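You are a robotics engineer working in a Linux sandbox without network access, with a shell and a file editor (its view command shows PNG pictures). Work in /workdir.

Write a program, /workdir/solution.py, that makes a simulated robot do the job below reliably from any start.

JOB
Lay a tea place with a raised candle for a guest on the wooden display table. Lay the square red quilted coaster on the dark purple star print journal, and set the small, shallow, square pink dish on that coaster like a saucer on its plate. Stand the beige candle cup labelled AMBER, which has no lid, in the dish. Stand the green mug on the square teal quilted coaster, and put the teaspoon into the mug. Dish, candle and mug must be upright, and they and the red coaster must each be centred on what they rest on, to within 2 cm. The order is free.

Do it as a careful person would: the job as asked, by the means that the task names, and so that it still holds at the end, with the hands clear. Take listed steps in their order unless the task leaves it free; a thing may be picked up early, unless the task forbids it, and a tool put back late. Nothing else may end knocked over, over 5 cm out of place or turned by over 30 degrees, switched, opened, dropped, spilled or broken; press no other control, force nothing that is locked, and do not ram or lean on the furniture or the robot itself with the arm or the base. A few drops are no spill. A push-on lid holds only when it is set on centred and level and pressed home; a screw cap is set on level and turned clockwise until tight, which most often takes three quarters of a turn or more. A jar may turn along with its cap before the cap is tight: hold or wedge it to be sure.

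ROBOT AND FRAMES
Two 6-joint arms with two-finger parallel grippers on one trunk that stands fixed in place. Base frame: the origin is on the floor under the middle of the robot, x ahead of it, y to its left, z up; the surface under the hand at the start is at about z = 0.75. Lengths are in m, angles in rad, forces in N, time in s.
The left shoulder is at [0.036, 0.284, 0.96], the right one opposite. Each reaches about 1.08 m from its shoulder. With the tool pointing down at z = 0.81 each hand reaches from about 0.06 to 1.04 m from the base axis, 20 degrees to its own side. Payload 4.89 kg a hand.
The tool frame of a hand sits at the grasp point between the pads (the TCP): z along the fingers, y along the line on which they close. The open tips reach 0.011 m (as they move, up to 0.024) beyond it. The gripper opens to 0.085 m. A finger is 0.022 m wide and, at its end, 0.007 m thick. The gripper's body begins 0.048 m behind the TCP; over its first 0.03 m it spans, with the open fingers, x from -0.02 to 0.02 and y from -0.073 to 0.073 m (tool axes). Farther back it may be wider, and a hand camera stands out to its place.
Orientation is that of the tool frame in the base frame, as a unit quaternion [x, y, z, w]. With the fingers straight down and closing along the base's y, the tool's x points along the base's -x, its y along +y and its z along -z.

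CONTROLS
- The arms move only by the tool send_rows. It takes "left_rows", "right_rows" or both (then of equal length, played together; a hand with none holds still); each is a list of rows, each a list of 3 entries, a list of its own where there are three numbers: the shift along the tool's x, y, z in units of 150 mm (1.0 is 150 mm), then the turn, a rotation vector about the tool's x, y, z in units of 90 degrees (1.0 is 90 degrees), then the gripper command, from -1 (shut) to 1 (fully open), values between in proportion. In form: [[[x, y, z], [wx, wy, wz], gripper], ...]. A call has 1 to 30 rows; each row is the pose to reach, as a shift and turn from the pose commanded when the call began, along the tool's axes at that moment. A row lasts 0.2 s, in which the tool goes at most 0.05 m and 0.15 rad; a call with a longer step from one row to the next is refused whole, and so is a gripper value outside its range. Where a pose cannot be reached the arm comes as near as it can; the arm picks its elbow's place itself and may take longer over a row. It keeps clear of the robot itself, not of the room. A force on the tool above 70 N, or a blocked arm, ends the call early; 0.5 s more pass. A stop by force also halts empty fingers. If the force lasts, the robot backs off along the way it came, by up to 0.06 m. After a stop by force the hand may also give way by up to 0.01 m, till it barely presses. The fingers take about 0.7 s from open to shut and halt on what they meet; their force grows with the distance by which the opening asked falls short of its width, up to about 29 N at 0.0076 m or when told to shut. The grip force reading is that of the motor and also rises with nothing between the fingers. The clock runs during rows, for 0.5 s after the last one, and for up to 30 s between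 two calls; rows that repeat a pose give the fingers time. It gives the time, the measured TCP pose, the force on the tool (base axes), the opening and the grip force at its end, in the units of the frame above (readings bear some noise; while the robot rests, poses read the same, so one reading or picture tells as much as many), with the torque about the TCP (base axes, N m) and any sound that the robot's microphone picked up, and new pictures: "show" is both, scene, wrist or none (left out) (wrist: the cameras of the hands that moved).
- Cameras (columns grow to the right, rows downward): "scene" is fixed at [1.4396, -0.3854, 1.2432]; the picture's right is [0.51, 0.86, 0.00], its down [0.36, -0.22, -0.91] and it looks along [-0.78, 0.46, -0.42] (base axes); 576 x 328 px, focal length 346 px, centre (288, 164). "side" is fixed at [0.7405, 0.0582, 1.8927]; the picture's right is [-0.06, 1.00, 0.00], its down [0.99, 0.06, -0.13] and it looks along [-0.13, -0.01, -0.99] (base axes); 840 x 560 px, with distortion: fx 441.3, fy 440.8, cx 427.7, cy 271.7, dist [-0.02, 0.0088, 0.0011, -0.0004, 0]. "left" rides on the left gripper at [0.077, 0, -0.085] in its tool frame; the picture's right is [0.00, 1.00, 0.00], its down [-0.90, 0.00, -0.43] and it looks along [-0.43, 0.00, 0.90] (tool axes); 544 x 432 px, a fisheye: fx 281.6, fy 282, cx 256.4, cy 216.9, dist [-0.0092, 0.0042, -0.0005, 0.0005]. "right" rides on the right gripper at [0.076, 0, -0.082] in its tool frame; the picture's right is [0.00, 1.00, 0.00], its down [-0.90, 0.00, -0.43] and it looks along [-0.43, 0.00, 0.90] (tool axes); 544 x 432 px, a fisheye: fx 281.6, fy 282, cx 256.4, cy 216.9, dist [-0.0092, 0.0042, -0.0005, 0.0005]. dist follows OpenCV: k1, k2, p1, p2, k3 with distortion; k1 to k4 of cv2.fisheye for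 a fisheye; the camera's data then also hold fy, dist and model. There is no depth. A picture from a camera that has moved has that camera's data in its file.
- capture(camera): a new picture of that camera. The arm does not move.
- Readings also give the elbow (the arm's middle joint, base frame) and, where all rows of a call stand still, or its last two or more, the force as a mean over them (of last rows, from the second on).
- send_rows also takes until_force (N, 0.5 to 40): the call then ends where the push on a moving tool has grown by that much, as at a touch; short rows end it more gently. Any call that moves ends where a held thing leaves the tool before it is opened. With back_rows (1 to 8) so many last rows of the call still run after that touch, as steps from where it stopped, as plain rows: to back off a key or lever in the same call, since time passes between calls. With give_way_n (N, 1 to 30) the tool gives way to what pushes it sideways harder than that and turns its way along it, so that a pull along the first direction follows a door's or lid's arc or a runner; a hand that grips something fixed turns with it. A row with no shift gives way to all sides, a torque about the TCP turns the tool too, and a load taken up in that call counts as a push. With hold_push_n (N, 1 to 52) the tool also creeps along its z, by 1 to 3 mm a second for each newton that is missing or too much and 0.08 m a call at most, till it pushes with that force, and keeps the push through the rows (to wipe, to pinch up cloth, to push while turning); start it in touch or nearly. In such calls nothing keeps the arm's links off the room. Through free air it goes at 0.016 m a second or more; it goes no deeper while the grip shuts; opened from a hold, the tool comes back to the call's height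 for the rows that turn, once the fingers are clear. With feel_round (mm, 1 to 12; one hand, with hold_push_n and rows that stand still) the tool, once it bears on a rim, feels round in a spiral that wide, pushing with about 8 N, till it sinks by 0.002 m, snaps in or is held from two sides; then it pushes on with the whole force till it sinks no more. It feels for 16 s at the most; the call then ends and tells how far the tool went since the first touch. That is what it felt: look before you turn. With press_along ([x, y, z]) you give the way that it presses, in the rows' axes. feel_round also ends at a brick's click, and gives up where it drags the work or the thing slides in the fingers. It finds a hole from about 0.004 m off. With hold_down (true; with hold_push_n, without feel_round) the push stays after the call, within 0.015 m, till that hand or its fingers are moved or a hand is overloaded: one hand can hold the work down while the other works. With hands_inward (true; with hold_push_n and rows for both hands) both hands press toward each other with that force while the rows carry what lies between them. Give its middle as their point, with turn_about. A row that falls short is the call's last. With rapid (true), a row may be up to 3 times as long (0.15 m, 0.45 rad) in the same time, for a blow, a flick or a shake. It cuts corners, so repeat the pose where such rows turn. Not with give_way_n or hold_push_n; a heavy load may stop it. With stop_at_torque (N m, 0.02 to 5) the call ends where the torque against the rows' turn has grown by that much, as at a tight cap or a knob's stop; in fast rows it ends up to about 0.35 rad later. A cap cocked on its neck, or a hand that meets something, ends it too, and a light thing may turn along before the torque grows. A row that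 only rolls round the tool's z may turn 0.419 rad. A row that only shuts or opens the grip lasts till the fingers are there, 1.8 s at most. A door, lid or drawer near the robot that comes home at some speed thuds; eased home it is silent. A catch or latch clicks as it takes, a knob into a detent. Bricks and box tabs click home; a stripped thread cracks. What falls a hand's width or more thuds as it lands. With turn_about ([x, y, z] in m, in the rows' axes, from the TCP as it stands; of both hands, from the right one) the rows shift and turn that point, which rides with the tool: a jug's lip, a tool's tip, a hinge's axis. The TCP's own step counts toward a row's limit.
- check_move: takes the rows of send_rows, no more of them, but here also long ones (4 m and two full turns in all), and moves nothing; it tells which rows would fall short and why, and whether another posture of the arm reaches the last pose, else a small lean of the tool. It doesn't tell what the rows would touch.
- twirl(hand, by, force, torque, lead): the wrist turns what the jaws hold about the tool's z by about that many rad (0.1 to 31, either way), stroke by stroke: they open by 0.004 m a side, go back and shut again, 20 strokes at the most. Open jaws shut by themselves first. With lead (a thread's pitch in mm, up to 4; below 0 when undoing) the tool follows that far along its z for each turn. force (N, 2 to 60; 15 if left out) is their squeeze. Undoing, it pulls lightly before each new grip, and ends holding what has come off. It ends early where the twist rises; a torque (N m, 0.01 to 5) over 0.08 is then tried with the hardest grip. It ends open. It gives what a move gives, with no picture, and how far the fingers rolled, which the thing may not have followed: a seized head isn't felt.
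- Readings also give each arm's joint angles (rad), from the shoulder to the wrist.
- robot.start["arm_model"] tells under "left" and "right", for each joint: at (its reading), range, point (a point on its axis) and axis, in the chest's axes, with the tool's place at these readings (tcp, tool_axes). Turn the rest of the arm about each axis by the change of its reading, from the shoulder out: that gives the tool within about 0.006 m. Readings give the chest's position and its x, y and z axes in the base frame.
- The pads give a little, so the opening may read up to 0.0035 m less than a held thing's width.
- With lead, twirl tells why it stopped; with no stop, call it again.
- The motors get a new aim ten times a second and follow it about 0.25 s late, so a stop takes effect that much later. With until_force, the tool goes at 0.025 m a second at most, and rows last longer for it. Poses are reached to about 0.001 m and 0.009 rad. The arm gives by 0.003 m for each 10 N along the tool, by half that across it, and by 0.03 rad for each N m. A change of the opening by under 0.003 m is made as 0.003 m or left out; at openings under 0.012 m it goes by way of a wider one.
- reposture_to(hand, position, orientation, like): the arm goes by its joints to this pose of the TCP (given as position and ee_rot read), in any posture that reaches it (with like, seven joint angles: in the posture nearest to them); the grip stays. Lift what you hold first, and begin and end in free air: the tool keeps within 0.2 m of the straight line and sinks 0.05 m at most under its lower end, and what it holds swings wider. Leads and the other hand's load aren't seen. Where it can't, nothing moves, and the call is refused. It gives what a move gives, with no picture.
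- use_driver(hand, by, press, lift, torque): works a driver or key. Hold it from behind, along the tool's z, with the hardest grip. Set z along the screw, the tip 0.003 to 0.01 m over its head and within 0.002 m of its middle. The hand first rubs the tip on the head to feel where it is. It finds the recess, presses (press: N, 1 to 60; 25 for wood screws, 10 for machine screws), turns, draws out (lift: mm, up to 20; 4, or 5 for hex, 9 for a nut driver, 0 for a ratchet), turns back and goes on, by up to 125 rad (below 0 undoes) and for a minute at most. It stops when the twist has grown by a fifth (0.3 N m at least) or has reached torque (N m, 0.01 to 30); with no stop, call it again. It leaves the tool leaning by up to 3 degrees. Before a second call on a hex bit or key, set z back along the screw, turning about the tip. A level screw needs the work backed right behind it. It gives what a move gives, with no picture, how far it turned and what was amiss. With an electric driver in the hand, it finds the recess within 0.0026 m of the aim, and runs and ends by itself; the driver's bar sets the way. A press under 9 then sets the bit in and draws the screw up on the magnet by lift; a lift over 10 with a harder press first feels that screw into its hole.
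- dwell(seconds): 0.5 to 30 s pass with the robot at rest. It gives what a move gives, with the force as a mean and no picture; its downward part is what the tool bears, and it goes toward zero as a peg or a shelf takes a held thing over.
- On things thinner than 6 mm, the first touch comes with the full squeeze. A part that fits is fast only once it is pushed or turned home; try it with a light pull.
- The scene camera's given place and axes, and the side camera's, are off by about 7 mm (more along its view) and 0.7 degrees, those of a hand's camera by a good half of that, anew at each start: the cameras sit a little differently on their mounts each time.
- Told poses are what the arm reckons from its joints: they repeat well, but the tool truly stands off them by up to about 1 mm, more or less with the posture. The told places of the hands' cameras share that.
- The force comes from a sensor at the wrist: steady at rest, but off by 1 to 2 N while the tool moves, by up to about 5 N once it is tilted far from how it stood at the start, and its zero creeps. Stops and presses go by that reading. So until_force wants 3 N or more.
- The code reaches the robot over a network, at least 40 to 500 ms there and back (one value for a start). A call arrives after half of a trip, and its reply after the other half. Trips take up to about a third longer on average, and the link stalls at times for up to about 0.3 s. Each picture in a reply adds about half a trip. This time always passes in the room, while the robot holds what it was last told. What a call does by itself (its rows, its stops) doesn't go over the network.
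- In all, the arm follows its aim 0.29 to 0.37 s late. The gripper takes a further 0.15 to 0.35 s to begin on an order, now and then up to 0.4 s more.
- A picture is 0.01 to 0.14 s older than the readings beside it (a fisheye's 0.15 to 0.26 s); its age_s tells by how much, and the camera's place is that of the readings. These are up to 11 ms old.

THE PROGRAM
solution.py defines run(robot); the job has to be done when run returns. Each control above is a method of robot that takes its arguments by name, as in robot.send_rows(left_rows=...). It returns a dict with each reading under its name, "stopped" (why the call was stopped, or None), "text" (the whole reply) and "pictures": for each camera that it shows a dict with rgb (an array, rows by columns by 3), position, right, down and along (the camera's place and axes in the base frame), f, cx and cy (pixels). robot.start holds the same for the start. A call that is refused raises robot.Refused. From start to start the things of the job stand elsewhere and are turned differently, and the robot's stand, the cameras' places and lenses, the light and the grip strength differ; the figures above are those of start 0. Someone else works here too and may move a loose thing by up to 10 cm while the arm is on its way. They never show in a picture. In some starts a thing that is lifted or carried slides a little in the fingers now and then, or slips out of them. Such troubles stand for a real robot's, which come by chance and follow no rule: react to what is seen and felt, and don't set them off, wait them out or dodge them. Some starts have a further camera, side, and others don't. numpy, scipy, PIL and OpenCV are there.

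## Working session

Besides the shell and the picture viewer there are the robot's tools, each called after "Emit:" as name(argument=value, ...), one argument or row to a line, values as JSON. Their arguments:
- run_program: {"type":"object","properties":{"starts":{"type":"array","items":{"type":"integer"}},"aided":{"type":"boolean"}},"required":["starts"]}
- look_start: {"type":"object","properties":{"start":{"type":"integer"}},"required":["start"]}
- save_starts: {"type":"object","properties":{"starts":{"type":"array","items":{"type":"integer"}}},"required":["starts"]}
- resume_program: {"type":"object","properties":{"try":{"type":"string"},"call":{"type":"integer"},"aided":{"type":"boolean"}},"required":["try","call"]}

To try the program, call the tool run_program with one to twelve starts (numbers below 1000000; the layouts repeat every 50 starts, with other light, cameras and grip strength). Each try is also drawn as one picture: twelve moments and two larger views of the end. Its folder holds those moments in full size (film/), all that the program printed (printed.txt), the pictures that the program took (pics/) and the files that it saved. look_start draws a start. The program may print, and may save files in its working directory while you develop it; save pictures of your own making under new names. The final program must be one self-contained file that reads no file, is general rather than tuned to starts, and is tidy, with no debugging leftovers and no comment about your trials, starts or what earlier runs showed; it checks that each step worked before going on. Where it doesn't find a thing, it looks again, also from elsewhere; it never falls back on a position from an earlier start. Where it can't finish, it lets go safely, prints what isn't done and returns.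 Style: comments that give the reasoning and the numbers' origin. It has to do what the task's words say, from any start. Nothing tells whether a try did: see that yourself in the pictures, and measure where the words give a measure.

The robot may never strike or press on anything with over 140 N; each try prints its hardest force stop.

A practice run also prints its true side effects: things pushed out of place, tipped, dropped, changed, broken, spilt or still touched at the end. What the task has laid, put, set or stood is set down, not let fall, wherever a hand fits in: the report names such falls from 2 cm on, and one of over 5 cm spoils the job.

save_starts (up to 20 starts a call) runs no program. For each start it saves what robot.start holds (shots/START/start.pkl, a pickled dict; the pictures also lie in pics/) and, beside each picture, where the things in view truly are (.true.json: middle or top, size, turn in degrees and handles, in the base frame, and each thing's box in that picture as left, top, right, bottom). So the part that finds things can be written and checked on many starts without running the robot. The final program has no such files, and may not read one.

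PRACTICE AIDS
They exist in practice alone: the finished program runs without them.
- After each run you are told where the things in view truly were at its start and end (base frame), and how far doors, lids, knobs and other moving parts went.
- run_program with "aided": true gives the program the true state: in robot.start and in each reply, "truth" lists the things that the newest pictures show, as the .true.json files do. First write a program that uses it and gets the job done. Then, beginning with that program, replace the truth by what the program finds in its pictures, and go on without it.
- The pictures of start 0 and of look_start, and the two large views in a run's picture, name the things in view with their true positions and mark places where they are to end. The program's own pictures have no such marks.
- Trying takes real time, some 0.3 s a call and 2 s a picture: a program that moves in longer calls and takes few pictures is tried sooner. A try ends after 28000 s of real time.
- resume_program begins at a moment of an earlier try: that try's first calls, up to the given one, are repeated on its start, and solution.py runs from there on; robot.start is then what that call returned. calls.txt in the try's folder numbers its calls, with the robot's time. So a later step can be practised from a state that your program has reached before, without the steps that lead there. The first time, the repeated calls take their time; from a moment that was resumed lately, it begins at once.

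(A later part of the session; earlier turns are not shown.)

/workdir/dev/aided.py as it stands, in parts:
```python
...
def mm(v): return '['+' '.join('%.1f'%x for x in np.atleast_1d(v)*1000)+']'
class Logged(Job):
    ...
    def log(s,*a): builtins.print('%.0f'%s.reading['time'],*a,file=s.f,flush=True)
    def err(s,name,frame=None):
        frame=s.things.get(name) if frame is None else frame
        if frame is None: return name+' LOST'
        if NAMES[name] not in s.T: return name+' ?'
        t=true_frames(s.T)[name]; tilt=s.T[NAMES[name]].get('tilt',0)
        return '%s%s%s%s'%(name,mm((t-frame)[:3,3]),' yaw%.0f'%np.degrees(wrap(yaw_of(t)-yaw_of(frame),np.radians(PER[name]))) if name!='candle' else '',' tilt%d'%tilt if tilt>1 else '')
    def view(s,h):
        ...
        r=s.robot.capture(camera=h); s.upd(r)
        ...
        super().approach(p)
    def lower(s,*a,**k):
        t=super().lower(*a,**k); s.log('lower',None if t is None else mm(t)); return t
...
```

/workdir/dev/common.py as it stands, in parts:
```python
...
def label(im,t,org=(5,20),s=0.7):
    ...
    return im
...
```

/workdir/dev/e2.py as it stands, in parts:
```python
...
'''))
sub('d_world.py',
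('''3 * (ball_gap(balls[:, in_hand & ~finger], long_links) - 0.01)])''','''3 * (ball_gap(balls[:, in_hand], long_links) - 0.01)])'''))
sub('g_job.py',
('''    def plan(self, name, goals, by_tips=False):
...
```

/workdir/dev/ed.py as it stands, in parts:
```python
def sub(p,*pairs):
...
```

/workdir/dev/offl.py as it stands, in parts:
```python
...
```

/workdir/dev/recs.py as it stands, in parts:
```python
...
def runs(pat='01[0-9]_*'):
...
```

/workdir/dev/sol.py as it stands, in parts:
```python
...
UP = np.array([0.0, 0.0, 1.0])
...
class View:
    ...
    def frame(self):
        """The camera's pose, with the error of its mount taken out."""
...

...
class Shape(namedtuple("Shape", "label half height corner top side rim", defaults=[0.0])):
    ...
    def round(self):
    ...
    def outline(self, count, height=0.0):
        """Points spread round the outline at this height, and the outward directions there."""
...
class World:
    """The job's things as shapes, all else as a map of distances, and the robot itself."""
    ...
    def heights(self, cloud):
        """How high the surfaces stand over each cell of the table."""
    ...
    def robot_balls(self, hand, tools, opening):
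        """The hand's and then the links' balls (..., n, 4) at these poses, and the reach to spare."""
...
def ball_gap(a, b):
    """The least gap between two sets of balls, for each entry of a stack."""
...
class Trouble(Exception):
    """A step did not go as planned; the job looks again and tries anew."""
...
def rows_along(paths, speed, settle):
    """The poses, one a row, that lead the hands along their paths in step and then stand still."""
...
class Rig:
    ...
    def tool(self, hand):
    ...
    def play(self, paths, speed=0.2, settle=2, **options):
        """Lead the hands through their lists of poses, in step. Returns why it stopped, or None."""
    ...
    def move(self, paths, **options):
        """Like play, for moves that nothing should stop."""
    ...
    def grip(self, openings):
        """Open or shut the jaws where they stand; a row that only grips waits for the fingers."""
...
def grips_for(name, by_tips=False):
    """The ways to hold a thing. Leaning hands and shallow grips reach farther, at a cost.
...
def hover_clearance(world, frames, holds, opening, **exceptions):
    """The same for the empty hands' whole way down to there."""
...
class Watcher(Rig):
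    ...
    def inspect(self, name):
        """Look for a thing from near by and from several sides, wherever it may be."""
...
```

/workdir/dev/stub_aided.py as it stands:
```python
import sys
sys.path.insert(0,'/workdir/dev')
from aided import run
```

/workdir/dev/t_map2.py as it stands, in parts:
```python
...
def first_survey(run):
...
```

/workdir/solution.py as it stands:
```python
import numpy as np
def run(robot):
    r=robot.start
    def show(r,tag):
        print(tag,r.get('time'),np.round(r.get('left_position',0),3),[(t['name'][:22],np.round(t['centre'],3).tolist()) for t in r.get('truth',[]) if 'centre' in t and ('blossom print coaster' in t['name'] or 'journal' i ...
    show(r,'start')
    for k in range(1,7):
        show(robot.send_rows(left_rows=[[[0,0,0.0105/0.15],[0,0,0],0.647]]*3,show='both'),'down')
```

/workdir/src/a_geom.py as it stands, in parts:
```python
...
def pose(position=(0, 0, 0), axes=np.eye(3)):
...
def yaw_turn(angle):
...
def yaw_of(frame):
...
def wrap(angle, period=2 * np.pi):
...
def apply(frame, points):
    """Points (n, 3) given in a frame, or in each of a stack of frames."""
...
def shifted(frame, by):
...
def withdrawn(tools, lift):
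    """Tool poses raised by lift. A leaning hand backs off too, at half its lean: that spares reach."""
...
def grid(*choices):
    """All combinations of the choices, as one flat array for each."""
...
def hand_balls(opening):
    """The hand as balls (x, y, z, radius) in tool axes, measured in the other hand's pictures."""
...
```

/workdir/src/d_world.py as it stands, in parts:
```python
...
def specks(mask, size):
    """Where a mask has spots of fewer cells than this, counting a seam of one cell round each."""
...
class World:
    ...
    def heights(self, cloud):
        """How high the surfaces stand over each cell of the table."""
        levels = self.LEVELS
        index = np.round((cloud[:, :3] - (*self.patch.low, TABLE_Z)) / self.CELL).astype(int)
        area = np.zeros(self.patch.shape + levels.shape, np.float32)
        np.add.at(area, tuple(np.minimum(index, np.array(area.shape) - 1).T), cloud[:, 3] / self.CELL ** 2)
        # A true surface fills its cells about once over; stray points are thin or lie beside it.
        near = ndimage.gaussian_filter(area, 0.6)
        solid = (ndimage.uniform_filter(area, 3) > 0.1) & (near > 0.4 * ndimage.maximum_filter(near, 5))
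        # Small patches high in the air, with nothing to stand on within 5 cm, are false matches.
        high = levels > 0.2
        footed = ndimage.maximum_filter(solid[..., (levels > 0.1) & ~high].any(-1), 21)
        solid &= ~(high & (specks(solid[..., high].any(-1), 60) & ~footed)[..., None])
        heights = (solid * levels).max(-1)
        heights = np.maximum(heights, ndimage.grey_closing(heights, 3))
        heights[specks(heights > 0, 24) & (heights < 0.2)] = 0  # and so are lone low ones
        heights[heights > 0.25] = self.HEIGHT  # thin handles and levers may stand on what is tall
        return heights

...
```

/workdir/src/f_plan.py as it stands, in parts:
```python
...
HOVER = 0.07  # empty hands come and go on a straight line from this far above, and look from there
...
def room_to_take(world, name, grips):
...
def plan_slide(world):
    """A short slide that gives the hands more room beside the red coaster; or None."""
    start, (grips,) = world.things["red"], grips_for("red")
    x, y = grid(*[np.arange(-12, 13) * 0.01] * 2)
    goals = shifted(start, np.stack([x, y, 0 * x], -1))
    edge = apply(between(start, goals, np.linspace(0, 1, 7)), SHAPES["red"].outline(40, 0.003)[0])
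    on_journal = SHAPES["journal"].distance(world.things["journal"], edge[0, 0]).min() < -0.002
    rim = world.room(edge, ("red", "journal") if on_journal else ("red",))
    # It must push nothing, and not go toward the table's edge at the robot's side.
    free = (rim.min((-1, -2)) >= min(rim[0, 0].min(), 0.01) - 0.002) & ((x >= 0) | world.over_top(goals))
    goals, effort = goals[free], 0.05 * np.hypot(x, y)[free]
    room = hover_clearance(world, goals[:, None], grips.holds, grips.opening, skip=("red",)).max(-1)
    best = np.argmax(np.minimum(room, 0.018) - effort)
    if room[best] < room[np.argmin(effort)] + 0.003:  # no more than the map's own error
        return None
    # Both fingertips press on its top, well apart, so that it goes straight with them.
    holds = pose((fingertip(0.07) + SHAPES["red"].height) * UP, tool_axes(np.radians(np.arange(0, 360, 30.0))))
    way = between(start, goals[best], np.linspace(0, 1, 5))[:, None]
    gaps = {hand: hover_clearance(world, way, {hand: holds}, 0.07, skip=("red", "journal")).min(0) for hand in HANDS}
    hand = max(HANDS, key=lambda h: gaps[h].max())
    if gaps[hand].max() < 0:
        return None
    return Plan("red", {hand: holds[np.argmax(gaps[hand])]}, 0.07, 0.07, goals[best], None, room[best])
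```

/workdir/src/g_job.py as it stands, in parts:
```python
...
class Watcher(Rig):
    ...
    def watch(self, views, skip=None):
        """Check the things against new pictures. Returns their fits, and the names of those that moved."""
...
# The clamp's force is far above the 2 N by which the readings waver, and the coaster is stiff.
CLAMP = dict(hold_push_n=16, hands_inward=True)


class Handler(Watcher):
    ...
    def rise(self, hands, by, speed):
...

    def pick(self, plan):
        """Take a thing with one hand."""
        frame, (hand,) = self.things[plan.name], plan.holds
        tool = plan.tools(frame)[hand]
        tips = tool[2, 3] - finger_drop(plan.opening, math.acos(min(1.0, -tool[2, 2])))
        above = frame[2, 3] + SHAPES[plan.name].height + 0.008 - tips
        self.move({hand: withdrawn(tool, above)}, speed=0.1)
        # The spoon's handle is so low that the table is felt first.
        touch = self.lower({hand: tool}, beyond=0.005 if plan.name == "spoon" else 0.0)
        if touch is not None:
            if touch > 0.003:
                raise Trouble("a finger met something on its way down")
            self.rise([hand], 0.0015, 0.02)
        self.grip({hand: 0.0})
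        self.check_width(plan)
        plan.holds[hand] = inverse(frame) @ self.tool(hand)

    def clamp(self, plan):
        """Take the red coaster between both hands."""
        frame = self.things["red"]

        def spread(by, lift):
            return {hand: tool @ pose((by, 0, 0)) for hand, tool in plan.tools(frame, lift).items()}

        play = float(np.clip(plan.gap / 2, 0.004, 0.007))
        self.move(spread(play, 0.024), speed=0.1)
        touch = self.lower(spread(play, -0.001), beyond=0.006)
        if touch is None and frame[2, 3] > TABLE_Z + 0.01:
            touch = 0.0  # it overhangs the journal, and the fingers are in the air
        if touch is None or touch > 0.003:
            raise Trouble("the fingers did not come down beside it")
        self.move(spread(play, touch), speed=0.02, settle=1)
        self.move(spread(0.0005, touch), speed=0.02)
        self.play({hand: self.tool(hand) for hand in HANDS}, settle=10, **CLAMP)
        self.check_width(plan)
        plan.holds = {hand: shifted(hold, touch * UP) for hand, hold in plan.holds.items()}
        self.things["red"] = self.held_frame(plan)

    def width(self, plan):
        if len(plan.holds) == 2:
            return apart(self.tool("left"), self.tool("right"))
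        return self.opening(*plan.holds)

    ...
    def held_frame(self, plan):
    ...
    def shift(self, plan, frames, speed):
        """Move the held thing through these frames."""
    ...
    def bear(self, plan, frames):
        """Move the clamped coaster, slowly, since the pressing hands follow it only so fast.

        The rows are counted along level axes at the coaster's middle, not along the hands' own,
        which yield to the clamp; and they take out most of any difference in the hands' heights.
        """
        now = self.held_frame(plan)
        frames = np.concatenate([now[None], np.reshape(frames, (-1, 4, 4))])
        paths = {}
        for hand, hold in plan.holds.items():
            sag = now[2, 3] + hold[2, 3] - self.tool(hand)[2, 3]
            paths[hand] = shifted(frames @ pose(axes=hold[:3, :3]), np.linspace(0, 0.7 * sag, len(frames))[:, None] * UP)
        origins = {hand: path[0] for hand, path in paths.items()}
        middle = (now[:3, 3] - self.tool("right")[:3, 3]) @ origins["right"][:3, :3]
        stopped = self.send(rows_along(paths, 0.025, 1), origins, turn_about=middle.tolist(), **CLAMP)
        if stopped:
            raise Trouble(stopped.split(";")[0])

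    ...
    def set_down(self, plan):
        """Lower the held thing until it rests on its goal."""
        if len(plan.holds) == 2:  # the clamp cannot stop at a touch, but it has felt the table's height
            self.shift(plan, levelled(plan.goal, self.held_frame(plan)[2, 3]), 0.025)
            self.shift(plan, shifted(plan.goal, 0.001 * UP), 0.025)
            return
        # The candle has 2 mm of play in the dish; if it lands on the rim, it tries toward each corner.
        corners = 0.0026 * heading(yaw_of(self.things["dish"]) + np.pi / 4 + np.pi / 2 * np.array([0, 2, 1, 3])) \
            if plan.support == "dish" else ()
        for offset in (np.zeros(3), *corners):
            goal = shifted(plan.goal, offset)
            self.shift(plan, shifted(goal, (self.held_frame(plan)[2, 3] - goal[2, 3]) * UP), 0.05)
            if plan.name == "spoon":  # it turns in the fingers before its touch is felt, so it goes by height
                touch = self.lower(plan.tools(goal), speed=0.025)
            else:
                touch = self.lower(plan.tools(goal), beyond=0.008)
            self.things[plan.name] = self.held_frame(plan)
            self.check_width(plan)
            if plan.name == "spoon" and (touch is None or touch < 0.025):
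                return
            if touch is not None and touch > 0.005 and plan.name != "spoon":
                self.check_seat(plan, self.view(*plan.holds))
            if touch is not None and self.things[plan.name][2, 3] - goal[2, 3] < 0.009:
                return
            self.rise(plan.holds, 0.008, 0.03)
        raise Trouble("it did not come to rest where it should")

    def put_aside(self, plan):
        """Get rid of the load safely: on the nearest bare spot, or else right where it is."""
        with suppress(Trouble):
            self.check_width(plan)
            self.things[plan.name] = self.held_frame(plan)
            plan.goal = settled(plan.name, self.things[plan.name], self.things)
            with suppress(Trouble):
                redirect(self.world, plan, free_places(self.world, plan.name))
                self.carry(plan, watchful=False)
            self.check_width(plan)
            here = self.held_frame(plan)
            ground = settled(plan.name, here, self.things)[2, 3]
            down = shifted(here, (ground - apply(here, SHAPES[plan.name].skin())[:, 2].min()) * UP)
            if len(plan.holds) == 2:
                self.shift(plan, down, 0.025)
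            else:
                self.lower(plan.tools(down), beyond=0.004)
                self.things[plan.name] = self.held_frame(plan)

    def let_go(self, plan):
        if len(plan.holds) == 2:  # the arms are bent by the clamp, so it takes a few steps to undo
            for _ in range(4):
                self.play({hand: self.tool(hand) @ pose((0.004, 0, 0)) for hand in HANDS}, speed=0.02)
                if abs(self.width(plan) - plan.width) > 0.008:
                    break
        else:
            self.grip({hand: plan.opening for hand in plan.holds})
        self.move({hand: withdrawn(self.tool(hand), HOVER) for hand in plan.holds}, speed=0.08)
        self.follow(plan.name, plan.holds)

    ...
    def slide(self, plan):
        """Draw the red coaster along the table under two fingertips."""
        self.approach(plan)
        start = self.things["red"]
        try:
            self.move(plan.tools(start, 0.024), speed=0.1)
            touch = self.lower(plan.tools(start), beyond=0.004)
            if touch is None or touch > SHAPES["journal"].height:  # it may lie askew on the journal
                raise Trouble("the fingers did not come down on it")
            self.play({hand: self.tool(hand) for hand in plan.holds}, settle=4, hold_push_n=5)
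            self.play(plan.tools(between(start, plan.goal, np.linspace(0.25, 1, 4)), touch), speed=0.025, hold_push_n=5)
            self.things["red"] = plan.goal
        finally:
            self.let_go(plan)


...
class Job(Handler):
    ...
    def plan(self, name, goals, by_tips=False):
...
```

View /workdir/view/a.png

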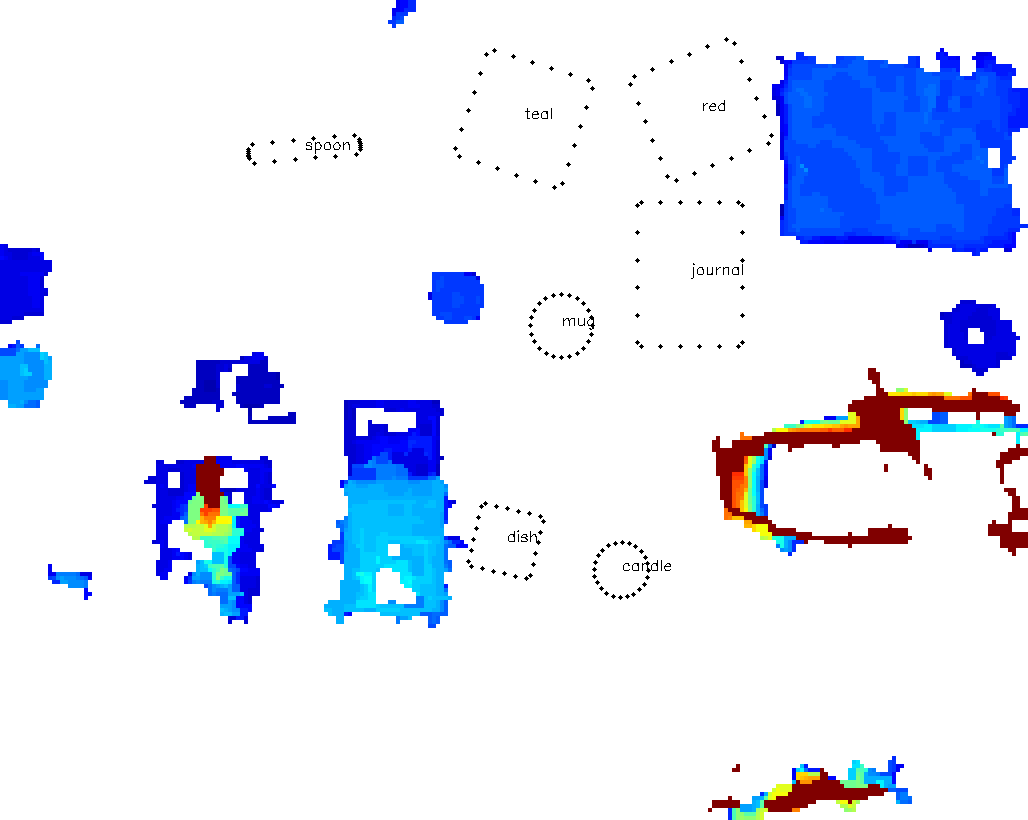

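```bash
cd /workdir/dev; cat t_bind2.py | head -40; grep -n "class Arm" -A110 ../src/a_geom.py | head -170; grep -n "def hand_balls" -A28 ../src/a_geom.py
```

```text
from t_bind import *
ims=[]
for spec in sys.argv[1:]:
    run,t=spec.split(':'); r=state(run,float(t)); w=r.world; now=dict(w.things)
    R=pickle.load(open(f'/workdir/runs/{run}/rec.pkl','rb')); S=list(itertools.takewhile(lambda r:r['tag']=='survey',R['rec']))
    mounts={h:np.eye(4) for h in HANDS}; V=[View(*x['args'],mounts) for x in S]; print(len(V),calibrate(V,mounts),[np.round((mounts[h]-R['mounts'][h])[:3,3]*1000,1) for h in HANDS])
    first=[x for x in R['rec'] if x['tag'].startswith('look')][0]['things']
    w.things.update(first); w.map_clutter(clutter_points(list(zip(V[::2],V[1::2])))); w.things.update(now)
    p=plan_move(w,'candle',goals_for('candle',w.things),r.random,0.001); print(run,desc(w,p))
    ims.append(hmap(w,run)[330:])
montage(ims,2,'../view/a.png')
133:class Arm:
134-    """Closed-form kinematics. The right arm is solved as the mirror image of the left one."""
135-
136-    # Balls along the links: (from point, to point, shares of the way, radius), with the points of
137-    # Arm.skeleton. The radii are measured by touch; the forearm reaches 2 cm farther than it looks.
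138-    LINKS = ((0, 7, (0.0, 1.0), 0.077), (0, 1, np.linspace(0.3, 1, 5), 0.056), (1, 2, (0.5, 1.0), 0.058),
139-             (2, 3, np.linspace(0.15, 1, 9), 0.062), (3, 4, (0.35, 0.7), 0.04),
140-             (4, 5, (-0.28, 0.0, 0.35, 0.7), 0.041), (5, 6, (-0.12, 0.0, 0.12, 0.24), 0.041))
141-    LONG_LINK_BALLS = 18  # so many of them are on the shoulder, the upper arm and the forearm
142-
143-    def __init__(self, hand, start):
144-        model = start["arm_model"][hand]
145-        self.mirror = np.array([1.0, 1.0 if hand == "left" else -1.0, 1.0])
146-        point = np.array(model["point"]) * self.mirror
147-        across = np.array(model["axis"][1]) * self.mirror * self.mirror[1]
148-        along_tool = np.array(model["tool_axes"][2]) * self.mirror
149-        self.base = point[0] + np.array(start["chest position"]) * self.mirror
150-        self.limits = np.delete(np.array(model["range"]), 2, axis=0)  # the third entry is no joint
151-        self.limits[2, 1] = 2.79  # by check_move, the wrist meets the shoulder before the elbow's own end
152-        self.offsets = [(point[k] - point[0]) @ across for k in (1, 3, 5)]
153-        self.upper = np.linalg.norm(np.cross(point[3] - point[1], across))
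154-        self.fore = np.linalg.norm(np.cross(point[4] - point[3], across))
155-        to_tcp = np.array(model["tcp"]) * self.mirror - point[5]
156-        self.tool = to_tcp @ along_tool
157-        self.wrist = np.linalg.norm(np.cross(to_tcp, along_tool))
158-
159-    def _mirrored(self, frame):
160-        signs = np.append(self.mirror, 1.0)
161-        return frame * signs[:, None] * signs
162-
163-    def skeleton(self, joints):
164-        """Shoulder, both ends of the elbow, three wrist points, TCP and base; and the tool's pose."""
165-        q = [joints[..., k, None] for k in range(6)]
166-        ahead = heading(-joints[..., 0])
167-        across = np.cross(UP, ahead)
168-
169-        def slope(angle):
170-            return np.sin(angle) * ahead + np.cos(angle) * UP
171-
172-        shoulder = self.base + self.offsets[0] * across
173-        elbow = self.base + self.offsets[1] * across + self.upper * slope(q[1])
174-        wrist1 = elbow + self.fore * slope(q[1] + q[2])
175-        wrist2 = wrist1 + (self.offsets[2] - self.offsets[1]) * across
176-        axis5 = slope(q[1] + q[2] - q[3] + np.pi / 2)
177-        wrist3 = wrist2 + self.wrist * axis5
178-        z = np.cross(across, axis5) * np.sin(q[4]) - across * np.cos(q[4])
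179-        x = np.cross(z, axis5) * np.sin(q[5]) - axis5 * np.cos(q[5])
180-        tcp = wrist3 + self.tool * z
181-        points = [shoulder, shoulder + self.upper * slope(q[1]), elbow, wrist1, wrist2, wrist3, tcp, self.base + 0 * tcp]
182-        tool = pose(tcp, np.stack([x, np.cross(z, x), z], -1))
183-        return np.stack(points, -2) * self.mirror, self._mirrored(tool)
184-
185-    def solve(self, tool):
186-        """Joint angles in the posture the arm starts in, and the reach to spare in m.
187-
188-        The spare is negative where the pose is out of reach, close to a joint's end, or close to
189-        the wrist's singular line; a radian counts as 0.2 m in it.
190-        """
191-        tool = self._mirrored(tool)
192-        x, z = tool[..., :3, 0], tool[..., :3, 2]
193-        wrist3 = tool[..., :3, 3] - self.tool * z - self.base
194-        radius = np.maximum(np.hypot(wrist3[..., 0], wrist3[..., 1]), 0.2)
195-        q1 = np.arcsin(self.offsets[2] / radius) - np.arctan2(wrist3[..., 1], wrist3[..., 0])
196-        ahead = heading(-q1)
197-        across = np.cross(UP, ahead)
198-        axis5 = unit(np.cross(z, across))
199-        wrist2 = wrist3 - self.wrist * axis5
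200-        out, high = (wrist2 * ahead).sum(-1), wrist2[..., 2]
201-        span = np.hypot(out, high)
202-        bend = (span ** 2 - self.upper ** 2 - self.fore ** 2) / (2 * self.upper * self.fore)
203-        q3 = np.arccos(np.clip(bend, -1, 1))
204-        q2 = np.arctan2(out, high) - np.arctan2(self.fore * np.sin(q3), self.upper + self.fore * np.cos(q3))
205-        middle = self.limits[3].mean()
206-        q4 = middle + wrap(q2 + q3 + np.pi / 2 - np.arctan2((axis5 * ahead).sum(-1), axis5[..., 2]) - middle)
207-        q5 = np.arccos(np.clip(-(z * across).sum(-1), -1, 1))
208-        q6 = np.arctan2((x * np.cross(z, axis5)).sum(-1), -(x * axis5).sum(-1))
209-        joints = np.stack([q1, q2, q3, q4, q5, q6], -1)
210-        room = np.minimum(joints - self.limits[:, 0], self.limits[:, 1] - joints)
211-        room[..., 2] = self.limits[2, 1] - q3  # the stretched end is covered by the span
212-        room[..., 4] = np.minimum(q5, np.pi - q5) - 0.25
213-        spare = np.minimum(self.upper + self.fore - span - 0.002, 0.2 * (room.min(-1) - 0.03))
214-        return joints, np.minimum(spare, radius - 0.21)
215-
216-    def link_balls(self, joints):
217-        """Middles (..., n, 3) and radii (n,) of the balls that cover the links."""
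218-        points, _ = self.skeleton(joints)
219-        middles, radii = [], []
220-        for a, b, shares, radius in self.LINKS:
221-            for share in shares:
222-                middles.append(points[..., a, :] + share * (points[..., b, :] - points[..., a, :]))
223-                radii.append(radius)
224-        return np.stack(middles, -2), np.array(radii)
114:def hand_balls(opening):
115-    """The hand as balls (x, y, z, radius) in tool axes, measured in the other hand's pictures."""
116-    tip, half = fingertip(opening), opening / 2
117-    balls = []
118-    for side in (-1, 1):
119-        for x in (-0.0075, 0.0, 0.0075):  # a pad, 22 x 7 mm at its end
120-            balls.append((x, side * (half + 0.0035), tip - 0.0035, 0.0035))
121-        for x, back in itertools.product((-0.0045, 0.0045), (0.014, 0.028)):  # the finger behind it
122-            balls.append((x, side * (half + 0.007), tip - back, 0.007))
123-        knuckle = np.array([0.0, side * (half + 0.016), tip - 0.046, 0.015])
124-        elbow = np.array([0.0, side * (0.05 + half * 0.2), -0.06 - half * 0.55, 0.014])
125-        balls += [knuckle, (knuckle + elbow) / 2, elbow]
126-        balls.append((0.0, side * 0.018, -0.066, 0.02))  # the palm
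127-    balls += [(0.0, 0.0, z, 0.04) for z in (-0.1, -0.13, -0.16)]
128-    balls += [(0.079, 0.0, -0.096, 0.022), (0.055, 0.0, -0.11, 0.012)]  # camera and stalk
129-    balls.append((-0.04, 0.0, -0.097, 0.024))  # a box on the body's other side
130-    return np.array(balls)
131-
132-
133-class Arm:
134-    """Closed-form kinematics. The right arm is solved as the mirror image of the left one."""
135-
136-    # Balls along the links: (from point, to point, shares of the way, radius), with the points of
137-    # Arm.skeleton. The radii are measured by touch; the forearm reaches 2 cm farther than it looks.
138-    LINKS = ((0, 7, (0.0, 1.0), 0.077), (0, 1, np.linspace(0.3, 1, 5), 0.056), (1, 2, (0.5, 1.0), 0.058),
139-             (2, 3, np.linspace(0.15, 1, 9), 0.062), (3, 4, (0.35, 0.7), 0.04),
140-             (4, 5, (-0.28, 0.0, 0.35, 0.7), 0.041), (5, 6, (-0.12, 0.0, 0.12, 0.24), 0.041))
141-    LONG_LINK_BALLS = 18  # so many of them are on the shoulder, the upper arm and the forearm
142-
```

```bash
cd /workdir/dev; cat > t_bind3.py <<'E'
from t_map2 import *
def parts(w,frame,holds,opening,skip=('red',)):
    out={}
    for lift in (0,HOVER/2,HOVER):
        tools={h:withdrawn(frame@hold,lift) for h,hold in holds.items()}
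        for h in HANDS:
            balls,spare=w.robot_balls(h,tools[h][None],opening); other=w.robot_balls(OTHER[h],tools[OTHER[h]][None],opening)[0]
            mid,rad=balls[...,:3],balls[0,:,3]; finger=rad<0.01; inh=np.arange(len(rad))<len(hand_balls(opening))
            room=(w.room(mid,skip)-rad)[0]
            d=dict(room=room.min(),spare=spare[0]+0.01,bar=(np.maximum(mid[...,0]-0.17,mid[...,2]-0.81)-rad).min(),other=ball_gap(balls[:,~finger],other[:,other[0,:,3]>0.01])[0]-0.01,own=3*(ball_gap(balls[:,inh],balls[:,~inh][:,:18])[0]-0.01))
            for k,v in d.items(): out[h[0]+'.'+k]=min(out.get(h[0]+'.'+k,1),v)
    return ' '.join('%s%.0f'%(k,v*1000) for k,v in sorted(out.items(),key=lambda kv:kv[1])[:3])
if __name__=='__main__':
    r=first_survey(sys.argv[1]); w=r.world; (g,)=grips_for('red'); red=w.things['red']
    w.top=Delaunay([f[:2,3] for f in w.things.values()])
    for d in ((0,0,0),(0,-0.03,0),(0.02,-0.04,0),(0.03,-0.02,0)):
        for turn_ in (-45,-30,-22,-10,0,10,22,30):
            f=shifted(red,np.array(d))@pose(axes=yaw_turn(np.radians(turn_)))
            c=hover_clearance(w,f,g.holds,g.opening,skip=('red',)); k=np.argmax(c)
            edge=w.room(apply(f,SHAPES['red'].outline(40,0.003)[0]),('red',)).min()
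            print(d,turn_,'edge %.0f'%(1000*edge),(c*1000).round(),parts(w,f,{h:v[k] for h,v in g.holds.items()},g.opening))
E
OMP_NUM_THREADS=1 python3 t_bind3.py 030_start19
```

```text
(0, 0, 0) -45 edge 2 [    3. -1000.   -54.   -54.] l.room3 l.spare20 l.other24
(0, 0, 0) -30 edge 17 [-1000. -1000.   -61. -1000.] l.other-61 r.other-61 r.room-1
(0, 0, 0) -22 edge 21 [-1000. -1000.   -76. -1000.] l.other-76 r.other-76 r.room-2
(0, 0, 0) -10 edge 20 [-1000. -1000.   -97.   -42.] l.other-42 r.other-42 l.room20
(0, 0, 0) 0 edge 13 [-1000. -1000.  -105.   -27.] l.other-27 r.other-27 l.room20
(0, 0, 0) 10 edge 9 [-1000. -1000.   -96.   -10.] l.other-10 r.other-10 l.room15
(0, 0, 0) 22 edge 3 [-1000.   -45.   -75.    10.] l.room10 l.other11 r.other11
(0, 0, 0) 30 edge 0 [-1000. -1000.   -59.     7.] l.room7 l.other24 r.other24
(0, -0.03, 0) -45 edge 26 [   15. -1000.   -57.   -53.] r.room15 l.room20 l.other24
(0, -0.03, 0) -30 edge 37 [   15. -1000.   -68. -1000.] l.spare15 r.room16 l.other24
(0, -0.03, 0) -22 edge 35 [-1000. -1000.   -84.   -50.] l.other-50 r.other-50 l.spare22
(0, -0.03, 0) -10 edge 27 [-1000. -1000.  -110.   -33.] l.other-33 r.other-33 l.room20
(0, -0.03, 0) 0 edge 17 [-1000.    -6.  -107.   -16.] l.other-6 r.other-6 l.spare14
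(0, -0.03, 0) 10 edge 15 [-1000.   -26.   -93.     2.] l.other2 r.other2 l.room24
(0, -0.03, 0) 22 edge 17 [-1000.   -47.   -71.    23.] l.other23 r.other23 r.room28
(0, -0.03, 0) 30 edge 21 [-1000. -1000.   -57.    20.] r.room20 l.other24 r.other24
(0.02, -0.04, 0) -45 edge 6 [   12. -1000.   -58.   -53.] r.room12 l.other24 r.other24
(0.02, -0.04, 0) -30 edge 17 [   11. -1000.   -69. -1000.] r.room11 l.other24 r.other24
(0.02, -0.04, 0) -22 edge 25 [ 12.   2. -85. -48.] r.room12 l.spare21 l.other24
(0.02, -0.04, 0) -10 edge 14 [  13.   -0. -110.  -30.] l.spare13 r.room15 l.other24
(0.02, -0.04, 0) 0 edge 7 [-1000.   -10.  -112.   -13.] l.other-10 r.other-10 r.room0
(0.02, -0.04, 0) 10 edge 3 [-1000.   -30.   -90.     4.] l.room4 l.other5 r.other5
(0.02, -0.04, 0) 22 edge 2 [-1000.   -49.   -67.    11.] l.room11 r.room15 l.other24
(0.02, -0.04, 0) 30 edge 2 [-1000. -1000.   -55.    12.] r.room12 l.room18 l.other24
(0.03, -0.02, 0) -45 edge -3 [   22. -1000.   -56.   -53.] l.room22 l.other24 r.other24
(0.03, -0.02, 0) -30 edge 7 [   23. -1000.   -62. -1000.] l.room23 l.other24 r.other24
(0.03, -0.02, 0) -22 edge 15 [   22. -1000.   -80.   -53.] l.spare22 l.room24 l.other24
(0.03, -0.02, 0) -10 edge 4 [  14.   -8. -101.  -37.] l.spare14 l.other24 r.other24
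(0.03, -0.02, 0) 0 edge -3 [-1000.    -9.  -111.   -20.] l.other-9 r.other-9 r.room-8
(0.03, -0.02, 0) 10 edge -3 [-1000.   -29.   -91.    -6.] l.room-6 l.other-2 r.other-2
(0.03, -0.02, 0) 22 edge -3 [-1000.   -49.   -69.     1.] l.room1 l.other20 r.other20
(0.03, -0.02, 0) 30 edge -3 [-1000. -1000.   -56.     8.] l.room8 l.other24 r.other24
```

```bash
cd /workdir/dev; cp -r ../src src_030; cat > e1.py <<'E'
from ed import sub
sub('d_world.py',
("""        # Small patches high in the air, with nothing to stand on within 5 cm, are false matches.
        high = levels > 0.2
        footed = ndimage.maximum_filter(solid[..., (levels > 0.1) & ~high].any(-1), 21)
        solid &= ~(high & (specks(solid[..., high].any(-1), 60) & ~footed)[..., None])
""","""        # Small patches high in the air, with nothing to stand on within 5 cm, are false matches.
        for level in (0.1, 0.2):
            high = levels > level
            footed = ndimage.maximum_filter(solid[..., (levels > level / 2) & ~high].any(-1), 21)
            solid &= ~(high & (specks(solid[..., high].any(-1), 60) & ~footed)[..., None])
"""))
sub('f_plan.py',
('''    """A short slide that gives the hands more room beside the red coaster; or None."""''',
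 '''    """A short slide, with a turn if need be, that gives the hands more room beside the red coaster; or None."""'''),
("""    x, y = grid(*[np.arange(-12, 13) * 0.01] * 2)
    goals = shifted(start, np.stack([x, y, 0 * x], -1))
""","""    x, y, yaw = grid(*[np.arange(-8, 9) * 0.015] * 2, np.arange(-2, 3) * 0.2)
    goals = shifted(start @ pose(axes=yaw_turn(yaw)), np.stack([x, y, 0 * x], -1))
"""),
("""    goals, effort = goals[free], 0.05 * np.hypot(x, y)[free]
""","""    free &= np.hypot(x, y) >= 0.07 * np.abs(yaw)  # it only turns readily while it slides
    goals, effort = goals[free], 0.05 * (np.hypot(x, y) + 0.1 * np.abs(yaw))[free]
"""),
("so that it goes straight with them","so that it goes and turns with them"))
sub('g_job.py',
('''    def pick(self, plan):
''','''    def check_unmoved(self, plan):
        """Look once more when the fingers are down, since the thing may have been moved as they came."""
        self.watch([self.view(hand) for hand in plan.holds])
        if plan.name in self.unsure:
            raise Trouble("it has been moved")

    def pick(self, plan):
'''),
("""            self.rise([hand], 0.0015, 0.02)
        self.grip({hand: 0.0})
""","""            self.rise([hand], 0.0015, 0.02)
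        self.check_unmoved(plan)
        self.grip({hand: 0.0})
"""),
("""        self.move(spread(play, touch), speed=0.02, settle=1)
""","""        self.move(spread(play, touch), speed=0.02, settle=1)
        self.check_unmoved(plan)
"""),
("""            if len(plan.holds) == 2:
                self.bear(plan, frames)
""","""            if len(plan.holds) == 2:  # at most 7 cm a call
                path = np.concatenate([self.held_frame(plan)[None], np.reshape(frames, (-1, 4, 4))])
                rows = rows_along({plan.name: path}, CLAMP_SPEED, 0)[plan.name]
                for some in np.array_split(rows, math.ceil(len(rows) / 14)):
                    self.bear(plan, some)
"""),
('''        """Move the clamped coaster, slowly, since the pressing hands follow it only so fast.
''','''        """Move the clamped coaster.
'''),
("frames = np.concatenate([now[None], np.reshape(frames, (-1, 4, 4))])\n        paths","frames = np.concatenate([now[None], frames])\n        paths"),
("rows_along(paths, 0.025, 1), origins","rows_along(paths, CLAMP_SPEED, 1), origins"),
("""CLAMP = dict(hold_push_n=16, hands_inward=True)
""","""CLAMP = dict(hold_push_n=16, hands_inward=True)
CLAMP_SPEED = 0.025  # the pressing hands follow only so fast
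"""),
("self.held_frame(plan)[2, 3]), 0.025)\n            self.shift(plan, shifted(plan.goal, 0.001 * UP), 0.025)","self.held_frame(plan)[2, 3]), CLAMP_SPEED)\n            self.shift(plan, shifted(plan.goal, 0.001 * UP), CLAMP_SPEED)"),
("self.shift(plan, down, 0.025)","self.shift(plan, down, CLAMP_SPEED)"),
("""        self.move({hand: withdrawn(self.tool(hand), HOVER) for hand in plan.holds}, speed=0.08)
""","""        above = {hand: withdrawn(self.tool(hand), HOVER) for hand in plan.holds}
        if self.play(above, speed=0.08):  # it clung to the fingers, or they have caught on something
            self.unsure[plan.name] = []
            self.move(above, speed=0.025, until_force=8)
"""),
("""                raise Trouble("the fingers did not come down on it")
""","""                raise Trouble("the fingers did not come down on it")
            self.check_unmoved(plan)
"""))
E
python3 e1.py && python3 build.py
python3 - <<'E'
s=open('/workdir/dev/aided.py').read()
s=s.replace("    def lower(s,*a,**k):","""    def check_unmoved(s,p):
        s.tag='last '+p.name
        try: super().check_unmoved(p)
        finally: s.log('LAST',s.err(p.name),'m%.2f b%.1f'%(s.fits[p.name].match,1000*s.fits[p.name].blur),'unsure',list(s.unsure))
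    def slide(s,p):
        s.log('SLIDE by',mm((p.goal-s.things['red'])[:2,3]),'%.0f'%np.degrees(wrap(yaw_of(p.goal)-yaw_of(s.things['red'])))); a=s.things['red']; super().slide(p)
        s.log('slid by',mm((s.things['red']-a)[:2,3]),'%.0f'%np.degrees(wrap(yaw_of(s.things['red'])-yaw_of(a))))
    def lower(s,*a,**k):""")
open('/workdir/dev/aided.py','w').write(s)
E
cat > t_slide4.py <<'E'
from t_map2 import *
for run in runs(sys.argv[1]):
    r=first_survey(run); w=r.world; w.top=Delaunay([f[:2,3] for f in w.things.values()]); (g,)=grips_for('red')
    room=room_to_take(w,'red',g).max(); t=time.time(); out=''
    if room<0.012:
        p=plan_slide(w); a=w.things['red']
        out='NONE' if p is None else '%s %s %.0f g%.0f  %.1fs'%(list(p.holds),((p.goal-a)[:2,3]*1000).round(),np.degrees(wrap(yaw_of(p.goal)-yaw_of(a))),p.gap*1000,time.time()-t)
    print(run,'%.0f'%(room*1000),out,flush=True)
E
OMP_NUM_THREADS=1 timeout 570 python3 t_slide4.py '030_*'
```

```text
030_start19 -27 ['right'] [  0. -30.] 23 g24  0.2s
030_start26 -53 ['right'] [ 15. -15.] -11 g17  0.2s
030_start27 24 
030_start34 24 
030_start35 24 
030_start36 -38 ['right'] [ 45. -15.] 0 g19  0.3s
030_start37 24 
030_start38 -4 ['left'] [  0. -30.] -23 g24  0.2s
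030_start39 24 
```

```bash
cd /workdir/dev; cp stub_aided.py ../solution.py; cat > t_ghost2.py <<'E'
from t_map2 import *
import inspect,textwrap
src=textwrap.dedent(inspect.getsource(World.heights)).replace('(0.1, 0.2)','(0.2,)'); ns=dict(vars(sol)); exec(src,ns); old=ns['heights']
for run in runs(sys.argv[1]):
    r=first_survey(run); w=r.world; a=old(w,w.cloud); b=w.heights(w.cloud)
    lab,n=ndimage.label(np.abs(a-b)>0.02); out=[]
    for k in range(1,n+1):
        ij=np.argwhere(lab==k); out.append('%s n%d %.2f->%.2f'%(np.round(w.patch.low+ij.mean(0)*w.CELL,2),len(ij),a[lab==k].max(),b[lab==k].max()))
    print(run,*out,flush=True)
E
OMP_NUM_THREADS=1 timeout 570 python3 t_ghost2.py '030_* 027_* 026_*'
```

```text
026_start10 [0.79 0.5 ] n4 0.42->0.00 [0.92 0.66] n2 0.42->0.00
026_start13
026_start14
026_start16
026_start17
026_start18
026_start20 [0.96 0.16] n1 0.42->0.00 [0.98 0.15] n1 0.42->0.00
026_start8 [0.81 0.14] n1 0.42->0.00 [0.88 0.53] n2 0.42->0.00
027_start21
027_start24 [0.82 0.6 ] n2 0.42->0.00
027_start25
027_start26 [ 0.18 -0.01] n2 0.11->0.00 [0.76 0.48] n1 0.42->0.00
027_start28
027_start29 [0.88 0.6 ] n3 0.42->0.00
027_start30 [0.19 0.02] n9 0.11->0.04
027_start31
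027_start32 [0.77 0.49] n2 0.42->0.00
030_start19 [0.76 0.48] n1 0.42->0.00
030_start26
030_start27
030_start34 [0.78 0.54] n8 0.42->0.00
030_start35 [0.93 0.55] n1 0.42->0.00
030_start36
030_start37 [0.38 0.26] n12 0.17->0.00
030_start38 [0.38 0.25] n2 0.16->0.00 [0.38 0.26] n8 0.17->0.00
030_start39
```

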